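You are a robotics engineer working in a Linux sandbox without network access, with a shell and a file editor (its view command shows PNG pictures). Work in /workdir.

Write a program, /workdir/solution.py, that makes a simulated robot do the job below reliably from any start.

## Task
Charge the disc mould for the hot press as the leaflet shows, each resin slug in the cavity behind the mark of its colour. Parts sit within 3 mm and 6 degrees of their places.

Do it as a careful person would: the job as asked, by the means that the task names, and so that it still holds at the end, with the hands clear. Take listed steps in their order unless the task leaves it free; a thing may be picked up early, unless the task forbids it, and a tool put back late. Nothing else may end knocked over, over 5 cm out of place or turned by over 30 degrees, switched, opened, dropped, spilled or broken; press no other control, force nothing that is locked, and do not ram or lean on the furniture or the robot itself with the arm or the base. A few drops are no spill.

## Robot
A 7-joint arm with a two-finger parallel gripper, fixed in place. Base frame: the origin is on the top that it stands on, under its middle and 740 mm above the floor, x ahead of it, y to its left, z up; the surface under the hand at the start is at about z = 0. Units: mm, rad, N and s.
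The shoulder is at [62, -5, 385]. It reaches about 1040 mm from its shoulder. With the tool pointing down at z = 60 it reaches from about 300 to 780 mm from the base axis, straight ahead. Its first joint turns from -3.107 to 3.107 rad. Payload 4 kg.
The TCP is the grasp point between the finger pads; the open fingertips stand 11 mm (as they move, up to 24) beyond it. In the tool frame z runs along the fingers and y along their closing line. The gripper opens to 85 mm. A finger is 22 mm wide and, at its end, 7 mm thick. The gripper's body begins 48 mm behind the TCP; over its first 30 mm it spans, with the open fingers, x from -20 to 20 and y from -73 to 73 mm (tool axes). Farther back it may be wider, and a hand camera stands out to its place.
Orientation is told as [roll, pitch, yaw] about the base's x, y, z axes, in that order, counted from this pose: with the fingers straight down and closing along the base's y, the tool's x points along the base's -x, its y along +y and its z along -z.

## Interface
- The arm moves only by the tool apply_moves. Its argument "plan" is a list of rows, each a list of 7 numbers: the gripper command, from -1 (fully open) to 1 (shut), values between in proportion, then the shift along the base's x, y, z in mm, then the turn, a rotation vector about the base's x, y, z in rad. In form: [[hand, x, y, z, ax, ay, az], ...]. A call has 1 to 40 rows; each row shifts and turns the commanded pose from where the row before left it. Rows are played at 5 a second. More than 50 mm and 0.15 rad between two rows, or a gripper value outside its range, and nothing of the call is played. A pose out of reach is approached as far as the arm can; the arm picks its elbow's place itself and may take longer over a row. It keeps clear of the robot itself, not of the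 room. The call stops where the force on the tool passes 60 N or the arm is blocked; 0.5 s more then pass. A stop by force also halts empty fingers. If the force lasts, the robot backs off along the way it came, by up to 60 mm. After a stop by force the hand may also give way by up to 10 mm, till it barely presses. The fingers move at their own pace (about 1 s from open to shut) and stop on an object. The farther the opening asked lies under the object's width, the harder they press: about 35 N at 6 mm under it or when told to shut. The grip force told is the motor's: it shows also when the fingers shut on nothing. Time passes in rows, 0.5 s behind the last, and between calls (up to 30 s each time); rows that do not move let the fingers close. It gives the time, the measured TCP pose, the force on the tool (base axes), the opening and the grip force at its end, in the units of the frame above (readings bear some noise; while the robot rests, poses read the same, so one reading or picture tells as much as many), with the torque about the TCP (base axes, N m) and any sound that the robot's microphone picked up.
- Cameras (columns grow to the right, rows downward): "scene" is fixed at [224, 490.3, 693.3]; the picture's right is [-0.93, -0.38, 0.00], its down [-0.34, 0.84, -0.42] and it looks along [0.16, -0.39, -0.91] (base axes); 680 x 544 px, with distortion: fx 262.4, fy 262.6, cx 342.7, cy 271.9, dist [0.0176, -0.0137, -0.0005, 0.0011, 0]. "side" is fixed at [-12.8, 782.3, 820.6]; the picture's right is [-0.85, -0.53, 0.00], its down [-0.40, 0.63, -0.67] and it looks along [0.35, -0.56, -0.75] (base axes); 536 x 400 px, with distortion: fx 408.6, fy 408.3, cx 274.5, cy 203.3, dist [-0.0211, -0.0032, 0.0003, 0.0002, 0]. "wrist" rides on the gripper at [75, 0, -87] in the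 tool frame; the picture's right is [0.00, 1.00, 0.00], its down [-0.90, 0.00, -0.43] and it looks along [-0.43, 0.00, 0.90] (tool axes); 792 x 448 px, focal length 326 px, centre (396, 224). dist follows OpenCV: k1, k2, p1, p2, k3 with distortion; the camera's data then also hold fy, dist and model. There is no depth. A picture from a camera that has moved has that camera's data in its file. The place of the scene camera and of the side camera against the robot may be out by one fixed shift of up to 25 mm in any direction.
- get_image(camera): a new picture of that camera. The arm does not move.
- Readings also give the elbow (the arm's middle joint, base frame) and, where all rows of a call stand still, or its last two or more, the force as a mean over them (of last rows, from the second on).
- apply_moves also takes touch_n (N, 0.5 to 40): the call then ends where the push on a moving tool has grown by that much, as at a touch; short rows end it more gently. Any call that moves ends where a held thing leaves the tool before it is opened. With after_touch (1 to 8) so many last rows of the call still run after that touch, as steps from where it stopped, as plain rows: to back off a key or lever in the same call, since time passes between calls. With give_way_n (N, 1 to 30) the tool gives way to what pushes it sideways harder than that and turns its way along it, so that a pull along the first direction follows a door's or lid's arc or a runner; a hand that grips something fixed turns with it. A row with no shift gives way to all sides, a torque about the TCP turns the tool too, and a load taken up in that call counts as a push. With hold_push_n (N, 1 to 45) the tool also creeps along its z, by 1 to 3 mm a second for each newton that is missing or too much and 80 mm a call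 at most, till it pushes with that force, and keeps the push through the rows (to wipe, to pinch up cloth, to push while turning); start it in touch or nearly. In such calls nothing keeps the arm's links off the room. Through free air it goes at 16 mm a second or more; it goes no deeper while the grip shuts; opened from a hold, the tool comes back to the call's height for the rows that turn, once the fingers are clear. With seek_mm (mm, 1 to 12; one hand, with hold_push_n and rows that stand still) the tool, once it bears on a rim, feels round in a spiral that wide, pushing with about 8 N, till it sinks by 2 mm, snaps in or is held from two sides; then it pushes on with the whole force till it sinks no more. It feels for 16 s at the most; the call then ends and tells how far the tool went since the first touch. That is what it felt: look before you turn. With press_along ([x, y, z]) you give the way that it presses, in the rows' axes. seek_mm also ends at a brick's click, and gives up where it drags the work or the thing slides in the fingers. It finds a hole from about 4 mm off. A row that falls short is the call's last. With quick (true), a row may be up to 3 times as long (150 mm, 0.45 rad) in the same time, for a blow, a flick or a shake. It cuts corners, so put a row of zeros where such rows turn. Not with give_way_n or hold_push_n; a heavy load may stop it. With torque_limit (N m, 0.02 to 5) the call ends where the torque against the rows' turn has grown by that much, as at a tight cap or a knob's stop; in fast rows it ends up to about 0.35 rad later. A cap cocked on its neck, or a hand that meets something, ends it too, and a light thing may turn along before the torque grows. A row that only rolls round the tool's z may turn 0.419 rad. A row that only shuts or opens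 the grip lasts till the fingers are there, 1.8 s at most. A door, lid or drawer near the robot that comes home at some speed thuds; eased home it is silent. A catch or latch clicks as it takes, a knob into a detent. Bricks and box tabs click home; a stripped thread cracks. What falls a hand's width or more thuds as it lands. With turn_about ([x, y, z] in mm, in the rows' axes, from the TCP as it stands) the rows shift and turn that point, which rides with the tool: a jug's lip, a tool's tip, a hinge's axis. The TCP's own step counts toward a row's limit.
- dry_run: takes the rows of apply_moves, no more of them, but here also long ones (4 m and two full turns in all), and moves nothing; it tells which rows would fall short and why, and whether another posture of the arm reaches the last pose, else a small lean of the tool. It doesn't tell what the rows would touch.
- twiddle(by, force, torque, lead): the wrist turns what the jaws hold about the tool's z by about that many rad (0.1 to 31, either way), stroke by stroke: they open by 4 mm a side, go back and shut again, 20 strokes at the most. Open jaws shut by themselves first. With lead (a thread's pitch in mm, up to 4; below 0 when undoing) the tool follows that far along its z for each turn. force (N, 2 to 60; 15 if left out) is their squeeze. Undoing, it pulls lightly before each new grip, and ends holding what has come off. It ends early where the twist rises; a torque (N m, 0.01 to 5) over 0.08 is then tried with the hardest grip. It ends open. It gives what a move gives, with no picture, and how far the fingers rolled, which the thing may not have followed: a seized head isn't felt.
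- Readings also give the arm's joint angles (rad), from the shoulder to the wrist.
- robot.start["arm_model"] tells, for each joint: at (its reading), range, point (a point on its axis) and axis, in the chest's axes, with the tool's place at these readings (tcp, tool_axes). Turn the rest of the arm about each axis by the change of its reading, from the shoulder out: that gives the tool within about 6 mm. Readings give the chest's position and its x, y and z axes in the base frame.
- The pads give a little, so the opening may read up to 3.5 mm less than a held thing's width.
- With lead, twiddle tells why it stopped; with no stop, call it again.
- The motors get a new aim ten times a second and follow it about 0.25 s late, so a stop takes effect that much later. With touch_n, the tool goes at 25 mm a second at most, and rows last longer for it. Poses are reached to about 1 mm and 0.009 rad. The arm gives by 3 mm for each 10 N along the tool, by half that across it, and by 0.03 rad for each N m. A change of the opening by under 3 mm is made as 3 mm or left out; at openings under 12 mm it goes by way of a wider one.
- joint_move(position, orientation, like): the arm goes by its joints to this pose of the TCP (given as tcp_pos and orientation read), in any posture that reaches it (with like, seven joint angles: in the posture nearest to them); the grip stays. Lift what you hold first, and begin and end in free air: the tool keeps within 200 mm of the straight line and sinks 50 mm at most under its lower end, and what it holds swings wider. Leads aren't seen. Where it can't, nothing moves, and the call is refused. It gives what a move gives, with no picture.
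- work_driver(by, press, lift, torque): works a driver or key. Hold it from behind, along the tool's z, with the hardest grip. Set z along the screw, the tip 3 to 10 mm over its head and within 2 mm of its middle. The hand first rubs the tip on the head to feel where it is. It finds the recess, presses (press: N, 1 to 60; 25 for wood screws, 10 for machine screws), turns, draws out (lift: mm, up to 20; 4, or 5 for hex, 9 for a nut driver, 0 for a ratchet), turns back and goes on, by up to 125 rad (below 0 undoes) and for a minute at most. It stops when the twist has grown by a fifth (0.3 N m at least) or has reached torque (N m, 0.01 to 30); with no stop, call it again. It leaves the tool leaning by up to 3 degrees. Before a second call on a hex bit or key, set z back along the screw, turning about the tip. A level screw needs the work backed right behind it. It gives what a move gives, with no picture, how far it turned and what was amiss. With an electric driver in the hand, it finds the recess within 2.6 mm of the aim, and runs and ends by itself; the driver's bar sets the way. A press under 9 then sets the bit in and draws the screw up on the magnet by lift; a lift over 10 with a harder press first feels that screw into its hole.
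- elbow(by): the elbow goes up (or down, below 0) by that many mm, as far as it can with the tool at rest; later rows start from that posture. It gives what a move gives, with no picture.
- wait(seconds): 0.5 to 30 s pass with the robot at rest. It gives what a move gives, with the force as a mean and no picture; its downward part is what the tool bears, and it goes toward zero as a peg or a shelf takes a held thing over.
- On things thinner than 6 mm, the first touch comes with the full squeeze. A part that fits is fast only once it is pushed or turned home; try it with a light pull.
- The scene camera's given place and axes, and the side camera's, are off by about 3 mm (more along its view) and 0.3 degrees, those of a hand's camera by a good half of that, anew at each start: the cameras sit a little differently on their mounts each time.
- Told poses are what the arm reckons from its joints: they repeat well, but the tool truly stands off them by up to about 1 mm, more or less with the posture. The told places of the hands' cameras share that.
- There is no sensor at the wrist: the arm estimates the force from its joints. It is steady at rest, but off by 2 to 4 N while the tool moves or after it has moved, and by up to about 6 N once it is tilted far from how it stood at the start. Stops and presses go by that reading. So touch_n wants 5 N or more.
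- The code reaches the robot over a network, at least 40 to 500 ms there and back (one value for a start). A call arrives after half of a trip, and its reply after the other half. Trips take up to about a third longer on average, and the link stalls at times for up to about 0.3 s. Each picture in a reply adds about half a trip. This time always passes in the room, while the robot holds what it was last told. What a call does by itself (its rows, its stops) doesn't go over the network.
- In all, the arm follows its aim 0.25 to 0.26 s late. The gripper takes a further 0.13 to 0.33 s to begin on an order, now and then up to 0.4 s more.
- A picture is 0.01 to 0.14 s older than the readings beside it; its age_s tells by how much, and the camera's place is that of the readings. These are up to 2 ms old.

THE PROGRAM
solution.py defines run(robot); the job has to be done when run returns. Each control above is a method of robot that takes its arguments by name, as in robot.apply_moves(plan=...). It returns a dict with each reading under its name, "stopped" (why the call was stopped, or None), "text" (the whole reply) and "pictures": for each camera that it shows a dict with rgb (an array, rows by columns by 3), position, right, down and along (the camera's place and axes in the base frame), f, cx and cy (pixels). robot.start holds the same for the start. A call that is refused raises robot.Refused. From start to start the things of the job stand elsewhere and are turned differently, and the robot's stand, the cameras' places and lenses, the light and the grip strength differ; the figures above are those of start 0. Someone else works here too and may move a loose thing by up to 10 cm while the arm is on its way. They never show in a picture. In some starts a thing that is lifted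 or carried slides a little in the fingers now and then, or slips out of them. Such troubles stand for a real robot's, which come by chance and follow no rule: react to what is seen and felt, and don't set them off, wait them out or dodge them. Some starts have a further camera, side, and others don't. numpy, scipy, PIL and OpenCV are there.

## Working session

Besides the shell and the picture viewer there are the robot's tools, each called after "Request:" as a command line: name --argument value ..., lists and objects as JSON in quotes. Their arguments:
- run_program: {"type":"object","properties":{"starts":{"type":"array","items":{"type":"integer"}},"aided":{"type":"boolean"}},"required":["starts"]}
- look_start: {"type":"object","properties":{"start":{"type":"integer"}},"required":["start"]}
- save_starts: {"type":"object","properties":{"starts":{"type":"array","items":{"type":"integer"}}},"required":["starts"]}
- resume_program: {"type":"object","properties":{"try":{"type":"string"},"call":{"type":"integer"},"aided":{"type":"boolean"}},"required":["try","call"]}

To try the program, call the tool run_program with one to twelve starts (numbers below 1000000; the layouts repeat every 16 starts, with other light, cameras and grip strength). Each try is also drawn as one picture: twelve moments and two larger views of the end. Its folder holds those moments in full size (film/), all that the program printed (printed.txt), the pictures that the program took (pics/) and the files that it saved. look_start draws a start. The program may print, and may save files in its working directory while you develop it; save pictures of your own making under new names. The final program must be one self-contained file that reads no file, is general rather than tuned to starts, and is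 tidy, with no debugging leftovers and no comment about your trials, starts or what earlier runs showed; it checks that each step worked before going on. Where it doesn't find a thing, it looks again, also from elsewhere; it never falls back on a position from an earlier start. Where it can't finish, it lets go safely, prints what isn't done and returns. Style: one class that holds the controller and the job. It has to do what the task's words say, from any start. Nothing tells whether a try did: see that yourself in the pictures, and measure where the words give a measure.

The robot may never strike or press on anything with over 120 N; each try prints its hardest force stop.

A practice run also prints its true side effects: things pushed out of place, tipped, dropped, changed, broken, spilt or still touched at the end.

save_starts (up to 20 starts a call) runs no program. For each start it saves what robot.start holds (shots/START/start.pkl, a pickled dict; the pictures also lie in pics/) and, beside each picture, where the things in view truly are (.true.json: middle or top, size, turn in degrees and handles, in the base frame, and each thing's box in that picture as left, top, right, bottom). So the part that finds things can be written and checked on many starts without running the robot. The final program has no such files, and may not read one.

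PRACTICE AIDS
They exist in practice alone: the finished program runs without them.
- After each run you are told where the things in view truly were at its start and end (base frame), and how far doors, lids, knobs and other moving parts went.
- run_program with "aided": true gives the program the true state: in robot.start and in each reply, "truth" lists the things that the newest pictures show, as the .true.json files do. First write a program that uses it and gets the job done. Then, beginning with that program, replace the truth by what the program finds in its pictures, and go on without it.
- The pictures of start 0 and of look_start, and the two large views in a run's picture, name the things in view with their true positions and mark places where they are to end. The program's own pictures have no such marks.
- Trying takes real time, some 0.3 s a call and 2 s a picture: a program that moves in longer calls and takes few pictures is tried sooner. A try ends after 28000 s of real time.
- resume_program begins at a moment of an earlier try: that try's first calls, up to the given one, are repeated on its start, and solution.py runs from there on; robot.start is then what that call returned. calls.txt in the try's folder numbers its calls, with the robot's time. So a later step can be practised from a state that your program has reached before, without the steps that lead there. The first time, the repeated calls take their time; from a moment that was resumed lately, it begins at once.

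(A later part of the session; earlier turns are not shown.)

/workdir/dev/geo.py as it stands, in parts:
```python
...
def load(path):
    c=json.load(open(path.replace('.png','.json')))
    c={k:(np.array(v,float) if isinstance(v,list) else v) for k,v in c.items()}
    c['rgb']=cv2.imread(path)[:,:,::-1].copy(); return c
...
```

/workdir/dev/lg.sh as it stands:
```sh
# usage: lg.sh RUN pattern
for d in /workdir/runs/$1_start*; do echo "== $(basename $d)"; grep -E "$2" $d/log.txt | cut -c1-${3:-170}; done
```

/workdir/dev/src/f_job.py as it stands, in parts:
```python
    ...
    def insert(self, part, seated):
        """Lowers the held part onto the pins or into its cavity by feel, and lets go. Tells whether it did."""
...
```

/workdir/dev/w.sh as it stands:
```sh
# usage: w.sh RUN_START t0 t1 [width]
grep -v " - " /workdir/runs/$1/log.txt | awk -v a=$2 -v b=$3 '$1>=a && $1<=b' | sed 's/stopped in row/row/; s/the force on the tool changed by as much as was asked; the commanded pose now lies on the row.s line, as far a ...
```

```bash
cd /workdir; sh dev/w.sh 012_start33 96 160 | head -14; echo; sh dev/w.sh 012_start36 500 1800 130 | grep -v -E "approach|searched \[|align|mould" | head -36; echo;  sh dev/w.sh 012_start37 500 2400 130 | grep -E "plan|LOST|set down|PUT" | head -16
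```

```text
  96.7 #49 poor in hand 0.35
  96.7 #49 in hand liner@[208.5 188.9 80.5] y90.0 t14.4 [26.6 -0.18 21.4 0.002 0.25 -0.003] 0.32
  96.7 #49 mould [0.42 -0.95 -0.000 0.000 0.000 0.001] [[160.7] 172] bolster@[280.1 200.1 19.0] y-89.9 t0.0
  96.7 #49 align [71.5 19.7 0.024 -0.25 -0.010 0.002] [-1.10 0.000 -0.50]
 101.0 #52 poor in hand 0.17
 101.0 #52 in hand liner@[280.9 193.3 115.4] y90.0 t1.7 [-14.5 -0.035 -3.37 -0.006 0.022 0.010] 0.91
 101.0 #52 align [-0.51 6.13 -16.0 -0.024 0.017 0.003] [-1.00 -1.40 0.80]
 103.2 #55 in hand liner@[281.1 197.9 104.4] y90.4 t0.9 [-2.56 -0.006 -0.004 -0.002 -0.012 0.004] 1.00
 103.2 #55 align [-0.20 1.16 -1.29 0.015 0.000 -0.003] [0.20 -2.10 1.30]
 105.1 #58 in hand liner@[280.1 197.7 104.6] y90.0 t0.8 [-2.90 0.001 -0.086 -0.000 -0.012 -0.000] 0.99
 105.1 #58 align [0.094 1.36 -1.48 0.015 -0.002 0.004] [0.20 -2.00 1.50]
 107.1 #61 poor in hand 0.58
 107.1 #61 in hand liner@[281.2 183.7 111.5] y90.2 t2.9 [-17.2 0.061 7.05 -0.004 -0.051 0.006] 0.22
 107.1 #61 PUT BACK liner@[281.2 183.7 111.5] y90.2 t2.9

 504.9 #286 in hand punch0@[330.6 209.1 136.7] y36.3 t2.2 [-0.85 -0.52 -0.11 -0.000 0.037 0.000] 0.65
 509.0 #289 in hand punch0@[330.3 211.0 71.5] y36.5 t0.5 [0.56 -0.24 -0.54 0.001 0.003 -0.000] 0.64
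 513.2 #291 stopped row 6: TOUCH [331.3 212.3 77.4] [1.10 1.30 1.20]
 513.2 #291 lowered 0.000 [0.89 0.092 0.89 0.007 0.017 0.008] [1.10 1.30 1.20] [-0.18 -0.040 0.090]
 527.9 #300 seated? punch0@[331.0 210.7 53.5] y-90.0 t0.7 [0.53 0.21 1.45 0.009 -0.008 0.000] 0.76 [0.86 0.88 0.92]
 536.4 #306 located punch1@[381.5 462.9 23.0] y-0.0 t0.0
 536.4 #307 plan punch True 0.12 T[0.000 0.000 25.3] tilt -0 [0.96 563.6 48.3 0.000 -0.000 -0.10] [0.56 319.7 77.3 -0.000 0.000 0.
 552.0 #317 gripped 33.5 31.6 [-0.49 0.30 -0.034 0.001 0.001 -0.001] [-0.40 0.60 1.10]
 560.6 #321 in hand punch1@[330.9 170.2 138.0] y18.2 t2.3 [-0.47 -0.33 0.52 -0.002 0.039 0.000] 0.67
 564.8 #324 in hand punch1@[330.2 170.9 72.2] y18.2 t0.2 [0.23 -0.22 -1.02 0.004 0.002 -0.000] 0.70
 568.8 #326 lowered 0.000 [0.66 0.025 0.52 -0.006 0.009 -0.000] [-0.10 1.10 6.30] [-0.070 -0.20 0.18]
 582.7 #335 seated? punch1@[330.8 169.9 52.9] y-90.0 t1.1 [0.31 -0.24 0.86 0.002 -0.018 -0.000] 0.73 [0.86 0.88 0.91]
 592.6 #341 located punch2@[549.1 569.4 15.0] y-0.0 t0.0
 592.6 #342 plan punch True 3.98 T[2.13 0.000 25.2] tilt 8 [0.86 705.5 40.2 0.004 -0.14 0.032] [0.30 284.8 77.2 0.13 -0.037 1.30]
 608.0 #352 gripped 33.2 31.6 [0.18 -0.023 0.11 0.005 0.005 0.000] [-2.00 2.40 0.70]
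 619.5 #356 in hand punch2@[330.5 130.1 137.4] y40.4 t2.4 [0.66 0.22 -0.40 -0.000 0.042 -0.000] 0.64
 623.4 #359 in hand punch2@[330.0 129.8 70.1] y40.3 t0.4 [-0.39 -0.042 0.95 0.000 0.004 -0.000] 0.69
 627.3 #361 lowered 0.000 [0.29 0.46 -0.39 -0.002 -0.002 0.002] [-0.20 0.000 5.40] [0.19 -0.15 0.22]
 641.7 #370 seated? punch2@[330.0 130.0 51.3] y-89.9 t0.5 [-0.55 -0.10 -0.71 0.001 -0.009 -0.000] 0.74 [0.85 0.85 0.88]
 650.8 #376 located punch3@[312.7 572.7 18.3] y89.5 t19.8
 650.8 #377 plan punch True 2.95 T[2.13 0.000 25.2] tilt 8 [1.22 681.4 42.7 -0.12 0.17 0.62] [0.16 275.0 77.2 0.14 -0.020 1.42]
 668.4 #387 gripped 34.0 31.0 [-0.43 0.054 0.30 -0.002 -0.001 -0.003] [-0.50 1.10 -0.30]
 679.3 #391 poor in hand 0.49
 679.3 #391 in hand punch3@[330.9 81.8 128.4] y75.7 t13.0 [-10.1 0.55 7.15 0.004 -0.16 0.001] 0.69
 683.5 #394 in hand punch3@[331.1 89.8 71.3] y76.6 t0.6 [0.40 0.081 -0.53 0.001 -0.012 0.000] 0.63
 686.7 #397 in hand punch3@[330.8 88.9 71.6] y76.5 t0.3 [0.37 0.12 -0.61 0.001 -0.003 0.000] 0.66
 690.6 #399 lowered 0.000 [-0.15 -0.14 -2.33 0.004 -0.002 0.000] [-1.00 -1.00 -0.30] [-0.12 -0.43 -0.15]
 705.6 #408 seated? punch3@[330.7 91.0 51.3] y-89.9 t0.2 [0.18 0.85 -0.66 0.002 -0.002 -0.000] 0.16 [0.56 0.55 0.56]
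 705.6 #408 not near punch LOST
 768.7 #439 located punch3@[306.4 -170.3 23.8] y-91.1 t15.7
 780.6 #445 located punch LOST
 780.6 #445 not near punch LOST
 848.2 #476 seated? punch3@[330.7 90.9 51.4] y-89.9 t0.2 [0.24 0.85 -0.57 0.004 -0.002 0.000] 0.20 [0.56 0.55 0.55]
 848.2 #476 not near punch LOST
 913.2 #507 seated? punch3@[330.4 90.8 51.2] y-89.9 t0.1 [-0.068 0.80 -0.82 0.002 -0.001 0.000] 0.21 [0.56 0.56 0.56]
 913.2 #507 not near punch LOST

 531.5 #301 searched [punch1@[380.6 462.6 23.0] y-0.0 t0.0 punch2@[553.4 446.4 15.0] y0.0 t0.0 punch LOST]
 531.5 #302 plan punch True 0.11 T[0.000 0.000 25.3] tilt -0 [0.97 562.8 48.3 -0.000 -0.000 -0.11] [0.56 319.2 77.3 -0.000 -0.000 
 543.0 #306 searched [punch1@[380.6 462.8 23.0] y-0.0 t0.0 punch2@[553.3 446.3 15.0] y-0.0 t0.0 punch LOST]
 549.0 #309 searched [punch1@[380.7 462.9 23.0] y-0.0 t0.0 punch2@[553.3 445.9 15.0] y-0.0 t0.0 punch LOST]
 603.0 #340 plan punch True 0.23 T[0.000 0.000 25.3] tilt -0 [0.74 665.9 40.3 0.000 0.000 0.033] [0.45 299.6 77.3 -0.000 -0.000 0.
 663.4 #375 plan punch False 1.07 T[15.3 0.000 10.0] tilt 90 [1.02 649.5 32.7 -0.028 -0.13 -0.21] [0.94 492.5 40.1 -0.000 0.000 -0
 695.1 #391 set down punch3@[345.1 390.5 24.8] y-0.8 t89.9 [0.67 0.57 0.022 0.002 -0.000 -0.002]
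 706.9 #400 searched [punch LOST]
 706.9 #400 located punch LOST
 706.9 #400 not near punch LOST
 771.8 #431 searched [punch LOST]
 771.8 #431 located punch LOST
 771.8 #431 not near punch LOST
 849.7 #468 searched [punch LOST]
 849.7 #468 located punch LOST
 849.7 #468 not near punch LOST
```

```bash
cd /workdir; cat > dev/pic.py <<'EOF'
import cv2,glob,json,numpy as np
def path(run,call):
    calls=[l.split() for l in open(f'/workdir/runs/{run}/calls.txt')]
    k=sum(1 for c in calls if int(c[0])<=call and c[3]=='get_image')
    return sorted(glob.glob(f'/workdir/runs/{run}/pics/*_wrist.png'))[k]
def pic(run,call): return cv2.imread(path(run,call))
def crop(run,call,p,h=60,k=3):
    f=path(run,call); j=json.load(open(f[:-3]+'json')); im=cv2.copyMakeBorder(cv2.imread(f),*[h]*4,0)
    l=np.array([j['right'],j['down'],j['along']])@(np.array(p,float)-j['position'])
    u,v=np.clip((j['f']*l[:2]/l[2]+[j['cx'],j['cy']]).astype(int),0,(792,448))
    return cv2.resize(im[v:v+2*h,u:u+2*h],None,fx=k,fy=k,interpolation=cv2.INTER_CUBIC)
def grid(ims,n,k=1,out='/tmp/a.png'):
    ims=list(ims)+[ims[0]*0]*(-len(ims)%n)
    cv2.imwrite(out,cv2.resize(np.vstack([np.hstack(ims[i:i+n]) for i in range(0,len(ims),n)]),None,fx=k,fy=k,interpolation=cv2.INTER_AREA))
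EOF
python - <<'EOF'
import sys; sys.path.insert(0,'dev')
from pic import *
grid([pic('012_start32',50),pic('012_start33',49),pic('012_start33',58),pic('012_start34',467),pic('012_start34',479),pic('012_start36',397)],2,0.85)
grid([crop('012_start37',c,(345,388,24)) for c in (397,400)]+[crop('012_start36',c,(331,89,57)) for c in (405,408)],4,1,'/tmp/b.png')
EOF
sh dev/lg.sh 012 "#400 - " | grep -A9 start37 | head -10
```

```text
== 012_start37
 706.9 #400 - punch 0 punch@[348.9 392.9 23.0] y-0.0 t0.0 [36.9] 149 [0.69 0.70 0.73]
 706.9 #400 - punch 15 punch@[346.9 388.6 23.8] y-134.9 t17.1 [53.0] 167 [0.69 0.72 0.75]
 706.9 #400 - punch 180 punch@[339.5 392.6 23.0] y-180.0 t180.0 [50.1] 180 [0.65 0.66 0.69]
 706.9 #400 - punch 0 punch@[349.2 393.0 23.0] y-0.0 t0.0 [38.0] 149 [0.69 0.70 0.73]
 706.9 #400 - punch 15 punch@[346.8 388.6 23.9] y-134.8 t17.5 [52.3] 167 [0.70 0.72 0.76]
 706.9 #400 - punch 180 punch@[338.0 392.5 23.0] y180.0 t180.0 [51.7] 180 [0.62 0.63 0.64]
 706.9 #400 - slug 0 slug@[365.3 257.4 27.0] y0.0 t0.0 [15.2] 87 [0.34 0.35 0.38]
 706.9 #400 - slug 90 slug@[367.1 252.6 33.5] y-91.7 t90.0 [9.07] 77 [0.37 0.38 0.41]
 706.9 #400 - punch 0 punch@[338.5 402.5 23.0] y0.0 t0.0 [20.1] 152 [0.51 0.52 0.55]
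```

View /tmp/a.png

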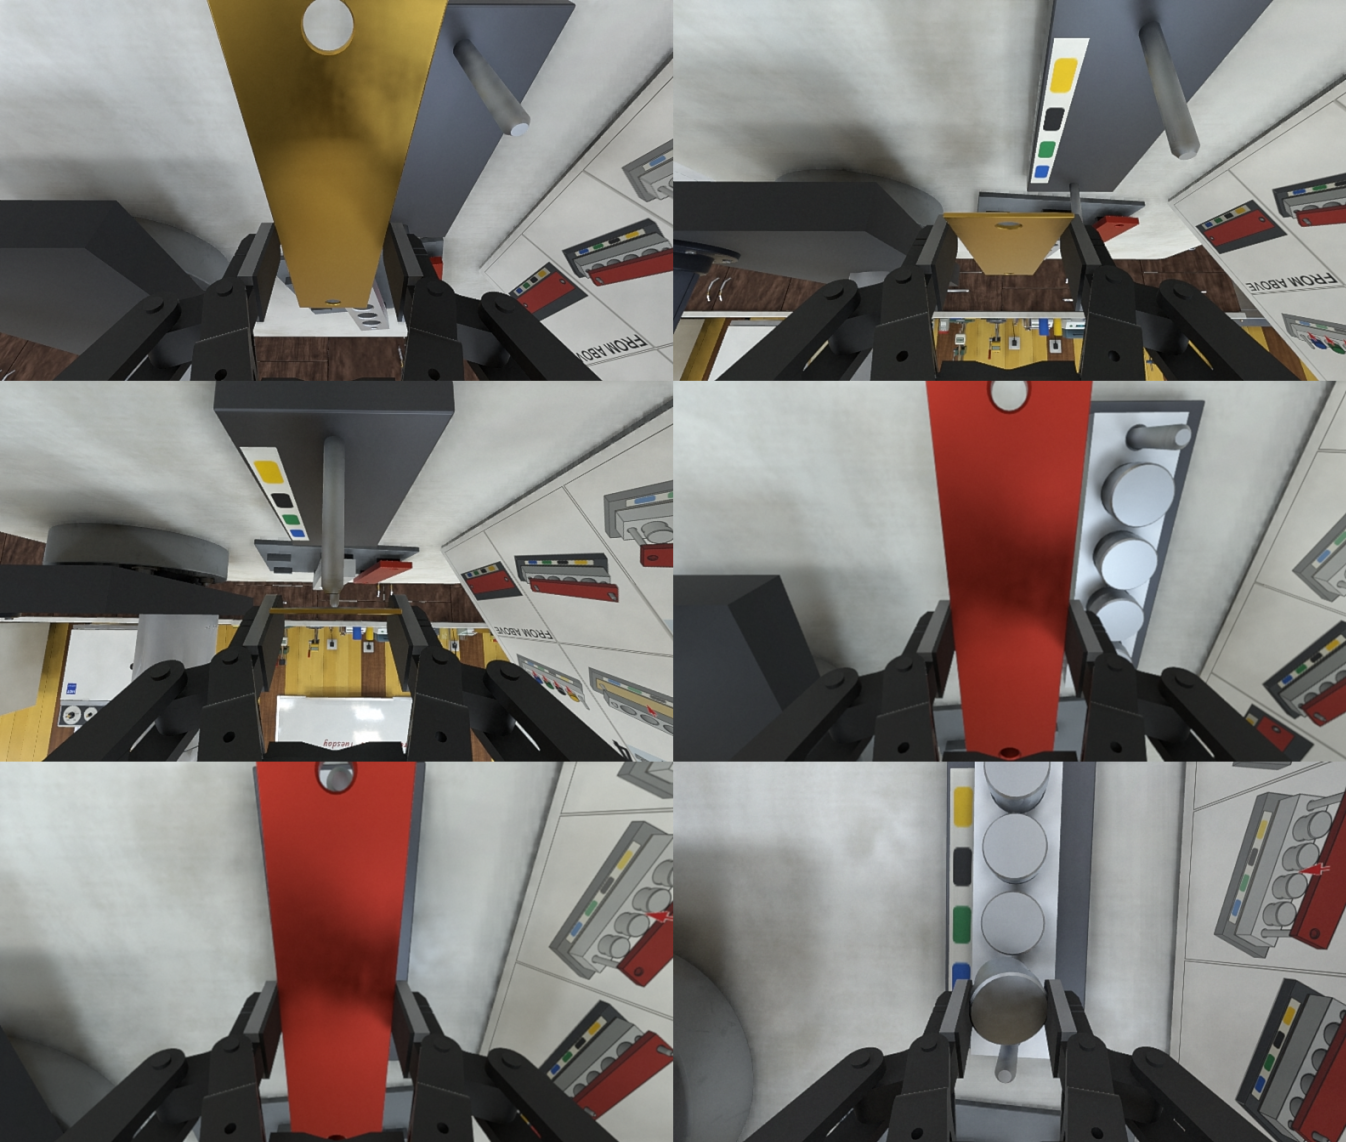

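View /tmp/b.png

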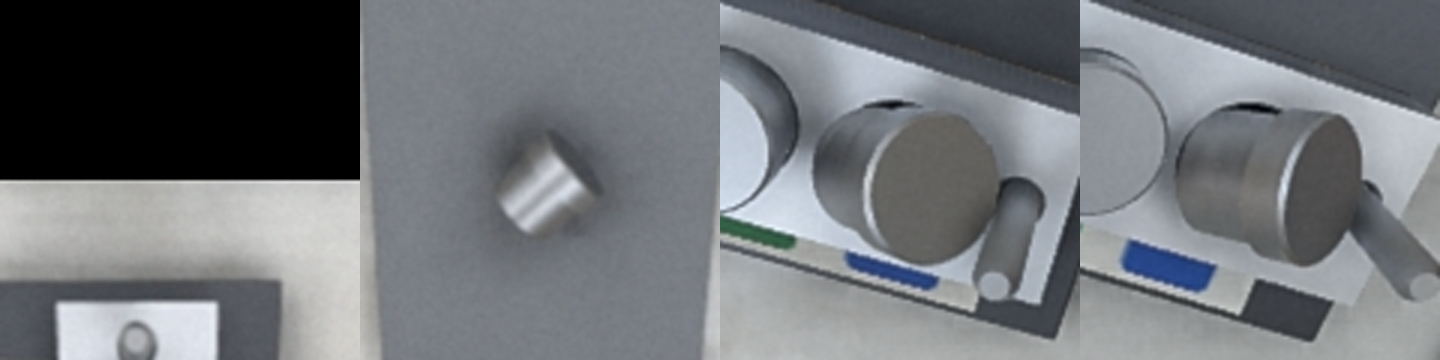

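```bash
cd /workdir; cat > solution.py <<'EOF'
def run(robot):
    r=robot.get_image(camera='wrist')
    for t in r['truth']:
        if 'pressure' in t['name']: print(t)
    print(robot.start['tcp_pos'],robot.start['orientation'])
EOF
python - <<'EOF'
import pickle,json,sys
sys.path.insert(0,'/workdir/dev')
from pic import *
d=pickle.load(open('/workdir/shots/0/start.pkl','rb')); print(d['arm_model']['range'])
for c in (397,400): print(open(path('012_start37',c)[:-3]+'json').read()[:200])
EOF
sh dev/w.sh 012_start37 695 707 | head -3; sed -n 391,400p runs/012_start37/calls.txt | tr '\n' ';'
```

```text
[[-3.05433, 3.05433], [-2.19911, 2.19911], [-3.05433, 3.05433], [0.03491, 2.53073], [-3.05433, 3.05433], [-2.04204, 2.04204], [-3.05433, 3.05433]]
{"position": [329.8, 224.1, 396.7], "right": [1.0, -0.0023, 0.0025], "down": [-0.0032, -0.9036, 0.4285], "along": [0.0013, -0.4285, -0.9036], "f": 325.5, "cx": 396.0, "cy": 224.0, "age_s": 0.033}
{"position": [329.8, 473.9, 397.7], "right": [1.0, -0.002, 0.0026], "down": [-0.003, -0.9035, 0.4285], "along": [0.0015, -0.4285, -0.9035], "f": 325.5, "cx": 396.0, "cy": 224.0, "age_s": 0.044}
 695.1 #391 stopped row 23: TOUCH [353.0 398.5 40.4] [-1.30 1.80 0.000]
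 695.1 #391 set down punch3@[345.1 390.5 24.8] y-0.8 t89.9 [0.67 0.57 0.022 0.002 -0.000 -0.002]
 706.9 #400 searched [punch LOST]
391 695.1 s apply_moves;392 696.8 s apply_moves;393 698.3 s apply_moves;394 700.2 s apply_moves;395 701.7 s apply_moves;396 703.1 s wait;397 703.5 s get_image;398 705.5 s apply_moves;399 706.9 s wait;400 707.2 s get_image;
```

Request:
resume_program --try "012_start34" --call 479 --aided true

```text
start 34: the program ran to its end; ended at 628 s after 1 calls; force stops 0; side effects: pm lid is still touched; picture: runs/013_start34/film.png
truly, at the start (base frame, mm): mould bolster middle [330.0, 200.0, 46.0], turned -90.0 degrees; brass liner plate middle [208.0, -93.0, 21.0], turned -84.0 degrees; cavity block middle [295.0, -84.0, 33.0], turned -84.0 degrees; pressure plate middle [381.0, -75.0, 25.0], turned -84.0 degrees; yellow resin slug middle [309.0, 447.0, 16.0], turned -90.0 degrees; mould punch middle [370.0, 624.0, 19.0], turned -84.0 degrees; black resin slug middle [309.0, 579.0, 16.0], turned -90.0 degrees; mould punch middle [381.0, 513.0, 23.0], turned -90.0 degrees; green resin slug middle [309.0, 381.0, 16.0], turned -90.0 degrees; mould punch middle [381.0, 447.0, 23.0], turned -90.0 degrees; blue resin slug middle [296.0, 511.0, 16.0], turned -76.0 degrees; mould punch middle [504.0, 675.0, 15.0], turned 67.0 degrees; charge board middle [345.0, 480.0, 4.0], turned -90.0 degrees
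truly, at the end (base frame, mm): mould bolster middle [330.0, 200.0, 46.0], turned -90.0 degrees; brass liner plate middle [330.0, 201.0, 20.0], turned 90.0 degrees; cavity block middle [330.0, 200.0, 34.0], turned 90.0 degrees; pressure plate middle [327.0, 201.0, 98.0], turned 89.0 degrees; yellow resin slug middle [330.0, 261.0, 29.0], turned -48.0 degrees; mould punch middle [330.0, 181.0, 52.0], turned 35.0 degrees; black resin slug middle [331.0, 220.0, 29.0], turned -98.0 degrees; mould punch middle [330.0, 221.0, 52.0], turned -78.0 degrees; green resin slug middle [330.0, 180.0, 29.0], turned -108.0 degrees; mould punch middle [330.0, 261.0, 52.0], turned -72.0 degrees; blue resin slug middle [330.0, 141.0, 29.0], turned -59.0 degrees; mould punch middle [330.0, 140.0, 52.0], turned 95.0 degrees; disc mould leaflet middle [556.0, 176.0, 133.0], turned -93.0 degrees; charge board middle [345.0, 480.0, 4.0], turned -90.0 degrees; plate board middle [295.0, -84.0, 10.0], turned -84.0 degrees
{'name': 'pressure plate', 'centre': [327.0, 201.0, 98.0], 'size': [202.0, 50.0, 10.0], 'yaw': 89.0, 'tilt': 1, 'foot_top_z': [92.0, 104.0]}
[326.1, 199.5, 112.8] [-0.009, 0.054, -1.59]
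```

```bash
cd /workdir; ls; ls dev dev/src; wc -l dev/src/*; ls runs | tail -30; cat dev/build.sh
```

```text
__pycache__
data
dev
pics
runs
shots
solution.py
start0
dev:
base.py
build.sh
dims.py
ev.sh
geo.py
ident.py
lg.sh
offline.py
pic.py
show.py
src
w.sh

dev/src:
a_head.py
b_geo.py
c_see.py
d_move.py
e_plan.py
f_job.py
z_debug.py
   74 dev/src/a_head.py
  180 dev/src/b_geo.py
  319 dev/src/c_see.py
  207 dev/src/d_move.py
  150 dev/src/e_plan.py
  318 dev/src/f_job.py
   34 dev/src/z_debug.py
 1282 total
007_start17
007_start18
007_start19
007_start20
007_start21
007_start22
007_start23
008_start24
008_start25
008_start26
008_start27
008_start28
008_start29
008_start30
008_start31
009_start32
009_start33
009_start46
010_start32
010_start33
010_start34
010_start41
011_start34
012_start32
012_start33
012_start34
012_start35
012_start36
012_start37
013_start34
cd /workdir/dev/src; cat a_head.py b_geo.py c_see.py d_move.py e_plan.py f_job.py z_debug.py > /workdir/solution.py; python -m py_compile /workdir/solution.py
```

```bash
cd /workdir; cat dev/src/a_head.py dev/src/b_geo.py
```

```text
"""Charge the disc mould: liner, cavity block, four slugs, four punches, pressure plate.

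Everything is found by fitting edge models of the parts to pictures of the wrist camera.
Grips and routes are chosen by checking a model of the hand against the things found.
Lengths are in mm, angles in rad, poses are 4 x 4 matrices in the robot's base frame.
"""
import heapq
from functools import lru_cache
from itertools import count as counter, product
from types import SimpleNamespace as Item

import cv2
import numpy as np
from numpy.linalg import inv, norm
from scipy.spatial.transform import Rotation

UP = np.array([0.0, 0.0, 1.0])
TOOL_DOWN = np.diag([-1.0, 1.0, -1.0])  # the tool's axes at orientation (0, 0, 0)

CAMERA_PLACE = (75, 0, -87)              # in the tool's axes
CAMERA_OUTWARD = np.diag([1.0, -1.0, -1.0])
UPPER_ARM, FOREARM, HAND_LENGTH = 421.0, 314.0, 309.5
WRIST_RANGE = (258.0, 712.0)            # distances from the shoulder at which the elbow works well
HOVER = 85.0                            # height from which a part or its seat is approached
# Poses from which the wrist camera sees the whole top: TCP, heading, outward tilt.
SURVEY = (((400, 150, 340), 180, 0), ((400, -150, 310), 180, 0), ((330, -130, 310), -90, 0),
          ((330, 150, 310), -90, 0), ((330, 400, 310), -90, 0), ((330, 580, 290), -90, 17),
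          ((420, 500, 310), 180, 0), ((300, 420, 310), 90, 0))

PINS = (-89.0, 89.0)                    # along the bolster, from its middle
CAVITIES = (-60.0, -20.0, 20.0, 60.0)
BOLSTER_HEIGHT = 19.0
PIN_HEIGHT = 72.7                       # above the bolster
MARKS_ROW = -38.4                       # across the bolster, from the line of the pins
RACK_HEIGHT = 20.0                      # of the feet that the plates wait on
HEIGHT = {"liner": 2.0, "block": 26.0, "plate": 10.0, "slug": 16.0, "punch": 30.0}
WIDTH = {"liner": 50.0, "block": 50.0, "plate": 50.0, "slug": 29.0, "punch": 34.0}
SEAT = {"liner": 0.0, "block": 2.0, "plate": 48.0, "slug": 2.0, "punch": 18.0}  # undersides, above the bolster
NAME = {"liner": "brass liner", "block": "cavity block", "slug": "slug", "punch": "punch", "plate": "pressure plate"}
ROUND = ("slug", "punch")
NUDGES = ((0, 0), (0, 0), (0, 1.5), (0, -1.5), (1.5, 0), (-1.5, 0))  # of the aim, where a part won't go in

# How far a fit may shift (x, y, z) and turn (about x, y, z) a thing from where it was believed.
LEVEL = (8, 8, 0.01, 1e-4, 1e-4, 0.1)
RESTING = (8, 8, 0.5, 0.02, 0.02, 0.1)
ANYHOW = (8, 8, 6, 0.4, 0.4, 0.4)
IN_HAND = (6, 0.5, 2, 0.01, 0.05, 0.01)  # in the tool's axes

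# The ways a round part can rest: kind, tilt and step between headings to try (degrees), height of its
# middle, freedom in a fit, and how much more evidence it takes to believe in it on even ground.
ATTITUDES = (("slug", 0, 360, 8, LEVEL, 0), ("slug", 20, 45, 10, ANYHOW, 30), ("slug", 90, 15, 14.5, RESTING, 3),
             ("punch", 0, 360, 15, LEVEL, 0), ("punch", 15, 45, 16, ANYHOW, 30), ("punch", 83, 15, 16, RESTING, 3),
             ("punch", 180, 360, 15, LEVEL, 8))


class MouldCharger:
    def __init__(self, robot):
        self.robot = robot
        self.held = self.grasp = None   # the part in the fingers, and its pose in the tool's axes
        self.taken_at = None            # the tool's pose when it gripped that part
        self.command = -1.0             # what the fingers were last told
        self.mount = np.eye(4)          # how the wrist camera truly sits against its told pose
        self.take(robot.start)
        self.aim = self.tool            # the pose that the rows so far add up to
        first_joint = robot.start["arm_model"]["point"][0]
        self.shoulder = np.add(robot.start["chest position"], (first_joint[0], first_joint[1], 0))
        self.bolster, self.tray, self.rack, self.leaflet = map(self.model, ("bolster", "tray", "rack", "leaflet"))
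        self.parts = [self.model(kind) for kind in ["liner", "block"] + ["slug"] * 4 + ["punch"] * 4 + ["plate"]]
        self.block = self.parts[1]
        for index, part in enumerate(self.parts[2:-1]):
            part.cavity = index % 4
        self.things = [self.model("stand", np.eye(4)), self.bolster, self.tray, self.rack, self.leaflet] + self.parts
        self.marks = []

    # ------------------------------------------------------------------ geometry

    @staticmethod
    def frame(place=(0, 0, 0), turn=(0, 0, 0)):
        pose = np.eye(4)
        pose[:3, :3] = cv2.Rodrigues(np.array(turn, float))[0]
        pose[:3, 3] = place
        return pose

    @staticmethod
    def apply(pose, points):
        return np.asarray(points, float) @ pose[:3, :3].T + pose[:3, 3]

    @staticmethod
    def change(start, end):
        """The shift and the turn (base axes) that lead from one pose to another."""
        turn = Rotation.from_matrix(end[:3, :3] @ start[:3, :3].T).as_rotvec()
        return np.r_[end[:3, 3] - start[:3, 3], turn]

    @classmethod
    def moved(cls, pose, shift, turn=(0, 0, 0)):
        """The pose shifted, and turned about its own origin, in base axes."""
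        result = cls.frame(turn=turn) @ pose
        result[:3, 3] = pose[:3, 3] + shift
        return result

    @staticmethod
    def solid(corners, normals):
        """A convex body, kept as the slabs that enclose its corners."""
        corners, normals = np.array(corners, float), np.array(normals, float)
        span = corners @ normals.T
        return Item(corners=corners, normals=normals, low=span.min(0), high=span.max(0))

    @classmethod
    def box(cls, xs, ys, zs):
        return cls.solid(list(product(xs, ys, zs)), np.eye(3))

    @classmethod
    def drum(cls, radius, zs, x=0.0, y=0.0):
        around = [np.array([np.cos(a), np.sin(a), 0]) for a in np.arange(16) * np.pi / 8]
        return cls.solid([radius * way + (x, y, z) for way in around for z in zs], around[:8] + [UP])

    @staticmethod
    def line(start, end, spacing=5.0):
        """Edge samples: place, direction, and how far the edge is sunk below the surface."""
        start, end = np.array(start, float), np.array(end, float)
        count = max(2, int(norm(end - start) / spacing))
        way = (end - start) / norm(end - start)
        return [[*(start + (end - start) * (i + 0.5) / count), *way, 0] for i in range(count)]

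    @staticmethod
    def circle(radius, z, x=0.0, sunk=0.0):
        count = max(10, int(2.2 * radius))
        return [[x + radius * np.cos(a), radius * np.sin(a), z - sunk, -np.sin(a), np.cos(a), 0, sunk]
                for a in np.arange(count) * 2 * np.pi / count]

    @classmethod
    def rectangle(cls, length, width, z, x=0.0, y=0.0):
        corners = [(x + i * length / 2, y + j * width / 2, z) for i, j in ((1, 1), (-1, 1), (-1, -1), (1, -1))]
        return [sample for i in range(4) for sample in cls.line(corners[i - 1], corners[i])]

    @classmethod
    def model(cls, kind, pose=None):
        """A thing with its bodies and its visible edges. Parts have their origin in their middle,
        boards on their top face; x runs along whatever is long, z along whatever is round."""
        top = HEIGHT.get(kind, 0.0) / 2
        walls, edges = [], []
        if kind == "bolster":
            solids = [cls.box((-110, 110), (-50, 50), (-BOLSTER_HEIGHT, 0))]
            solids += [cls.drum(5, (0, PIN_HEIGHT), x) for x in PINS]
            edges = cls.rectangle(220, 100, 0) + cls.rectangle(171.3, 18.8, 0, y=MARKS_ROW)
            edges += [sample for x in PINS for sample in cls.circle(3.05, PIN_HEIGHT, x)]
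        elif kind == "tray":
            solids, edges = [cls.box((-130, 130), (-70, 70), (-8, 0))], cls.rectangle(260, 140, 0)
        elif kind == "rack":
            solids, edges = [cls.box((-115, 115), (-117.5, 117.5), (-8, 0))], cls.rectangle(230, 235, 0)
            solids += [cls.box((x - 5, x + 5), (y - 22, y + 22), (0, RACK_HEIGHT - 8))
                       for x in (-80, 80) for y in (-87, 0, 87)]
        elif kind == "leaflet":
            corners = [(x, y, z) for x in (-210, 210) for y, z in ((-100, 0), (-100, 4), (49, 266), (97, 0))]
            solids = [cls.solid(corners, [(1, 0, 0), (0, 1, 0), UP, (0, -0.869, 0.494)])]
            rows = ((-96.5, 10), (-31, 125), (34, 238))
            edges = [sample for row in rows for sample in cls.line((-200, *row), (200, *row), 12)]
            edges += [sample for x in range(-200, 201, 100) for sample in cls.line((x, *rows[0]), (x, *rows[2]), 12)]
        elif kind == "stand":
            solids = [cls.box((-85, 120), (-125, 215), (60, 100)), cls.drum(105, (0, 66)),
                      cls.drum(50, (100, 440), 60), cls.drum(45, (100, 900), -60, 170)]
        elif kind in ROUND:
            walls = [(14.4, -top, top)] if kind == "slug" else [(14.5, -top, 5), (16.8, 5, top)]
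            solids = [cls.drum(radius, (low, high)) for radius, low, high in walls]
            edges = cls.circle(14.3, 0.3 - top) + cls.circle(walls[-1][0] - 0.2, top - 0.3)
            edges += cls.circle(16.8, 5) if kind == "punch" else []
        else:
            solids, edges = [cls.box((-101, 101), (-25, 25), (-top, top))], cls.rectangle(202, 50, top)
            edges += [sample for x in PINS for sample in cls.circle(5.4, top, x, 0.5)]
            if kind == "block":
                edges += [sample for x in CAVITIES for sample in cls.circle(15.1, top, x, 1.0)]
        corners = np.vstack([body.corners for body in solids])
        skin = corners if walls else np.array(list(product(np.linspace(-101, 101, 26), range(-25, 26, 10), (-top, top))))
        return Item(kind=kind, pose=pose, solids=solids, corners=corners, size=norm(corners, axis=1).max(), skin=skin,
                    walls=walls, edges=np.array(edges, float), top=top, sway=RESTING, cavity=None,
                    tries=[], fell_at=None, seated=False)

    @staticmethod
    def fingertip(opening):
        """How far the fingertips stand beyond the TCP; the fingers swing on links."""
        return np.sqrt(57.5 ** 2 - (opening / 2 - 5.5) ** 2) - 33

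    @classmethod
    @lru_cache(maxsize=None)
    def hand(cls, opening):
        """Points on the hand's pieces in the tool's axes; the pieces that the camera sees come first."""
        def piece(xs, quad, spacing, radius=np.inf):
            a, b, c, d = np.array(quad, float)
            counts = [int(length / spacing) + 2 for length in (xs[1] - xs[0], norm(b - a), norm(d - a))]
            grid = np.array(list(product(*(np.linspace(0, 1, count) for count in counts))))
            s, t, u = grid[((grid == 0) | (grid == 1)).any(1)].T[:, :, None]
            points = np.c_[xs[0] + s * (xs[1] - xs[0]), (a + t * (b - a)) * (1 - u) + (d + t * (c - d)) * u]
            points[:, :2] /= np.maximum(1, norm(points[:, :2], axis=1, keepdims=True) / radius)
            return points

        def slab(xs, half, near, far, spacing, radius=np.inf):
            return piece(xs, [(-half, near), (half, near), (half, far), (-half, far)], spacing, radius)

        y, z = opening / 2, cls.fingertip(opening)
        finger = [piece((-11, 11), [(y, z), (y + 7.5, z), (y + 8, z - 38), (y, z - 38)], 5),
                  piece((-13.5, 13.5), [(y + 8, z - 18), (y + 33, z - 49), (y + 26, z - 58), (y + 2, z - 48)], 7),
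                  piece((-13.5, 13.5), [(y + 33, z - 49), (70, -78), (54, -86), (y + 19, z - 54)], 9),
                  piece((-19.5, 19.5), [(y + 1, z - 41), (y + 14, z - 46), (20, -80), (6, -75)], 7)]
        return finger + [points * (1, -1, 1) for points in finger] + [
            slab((-20, 20), 37.5, -48, -78, 7), slab((-42, 42), 42, -78, -150, 9, 42),
            slab((60, 100), 18, -84, -120, 8), slab((40, 82), 47, -145, -185, 12),
            slab((-62, -40), 20, -95, -140, 10), slab((-48, 48), 48, -150, -360, 20, 48)]

    @classmethod
    @lru_cache(maxsize=None)
    def pad_edges(cls):
        """The edges of the fully open finger pads that the wrist camera sees, in the tool's axes."""
        ends = [((9.3, 44.3, 9.3), (9.3, 48.3, 9.3)), ((-6, 42.6, 10.8), (6, 42.6, 10.8)),
                ((-10.7, 42.6, 5), (-10.7, 42.6, -21)), ((11, 49.4, 7), (11, 49.4, -1)),
                ((11, 44.15, 5), (11, 44.15, -24)), ((11, 45, -27.1), (11, 49, -27.1))]
        return np.vstack([cls.line(*np.multiply(pair, (1, side, 1)), 1.5) for pair in ends for side in (-1, 1)])

    def present(self, *but):
        return [thing for thing in self.things
                if thing.pose is not None and not any(thing is other for other in but)]

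    def gap(self, points, things, enough=30.0):
        """The least distance from the points to the things, as far as it is under `enough`."""
        least = enough
        for thing in things:
            local = (points - thing.pose[:3, 3]) @ thing.pose[:3, :3]
            local = local[((local > thing.corners.min(0) - least) & (local < thing.corners.max(0) + least)).all(1)]
            for body in thing.solids if len(local) else ():
                along = local @ body.normals.T
                least = min(least, np.maximum(along - body.high, body.low - along).max(1).min())
        return least

    def first_hit(self, starts, ends, things, inset=0.0):
        """For each stretch from a start to an end, the fraction at which it meets a thing (1: nowhere)."""
        ends = np.asarray(ends, float)
        starts = np.broadcast_to(starts, ends.shape)
        ways, first = ends - starts, np.ones(len(ends))
        for thing in things:
            offsets = starts - thing.pose[:3, 3]
            nearest = np.clip(-(offsets * ways).sum(1) / (ways * ways).sum(1), 0, 1)
            near = np.flatnonzero(norm(offsets + nearest[:, None] * ways, axis=1) < thing.size)
            for body in thing.solids if len(near) else ():
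                normals = thing.pose[:3, :3] @ body.normals.T
                at, rate = offsets[near] @ normals, ways[near] @ normals + 1e-9
                low, high = (body.low + inset - at) / rate, (body.high - inset - at) / rate
                enter, leave = np.minimum(low, high).max(1), np.maximum(low, high).min(1)
                first[near] = np.minimum(first[near], np.where((enter < leave) & (leave > 0), enter, 1))
        return first

    def ground(self, places, *but):
        """The height of whatever would bear a thing set down at these places."""
        below = np.atleast_2d(places)[:, :3] * (1, 1, 0)
        return 300 * (1 - self.first_hit(below + 300 * UP, below, self.present(*but)))
```

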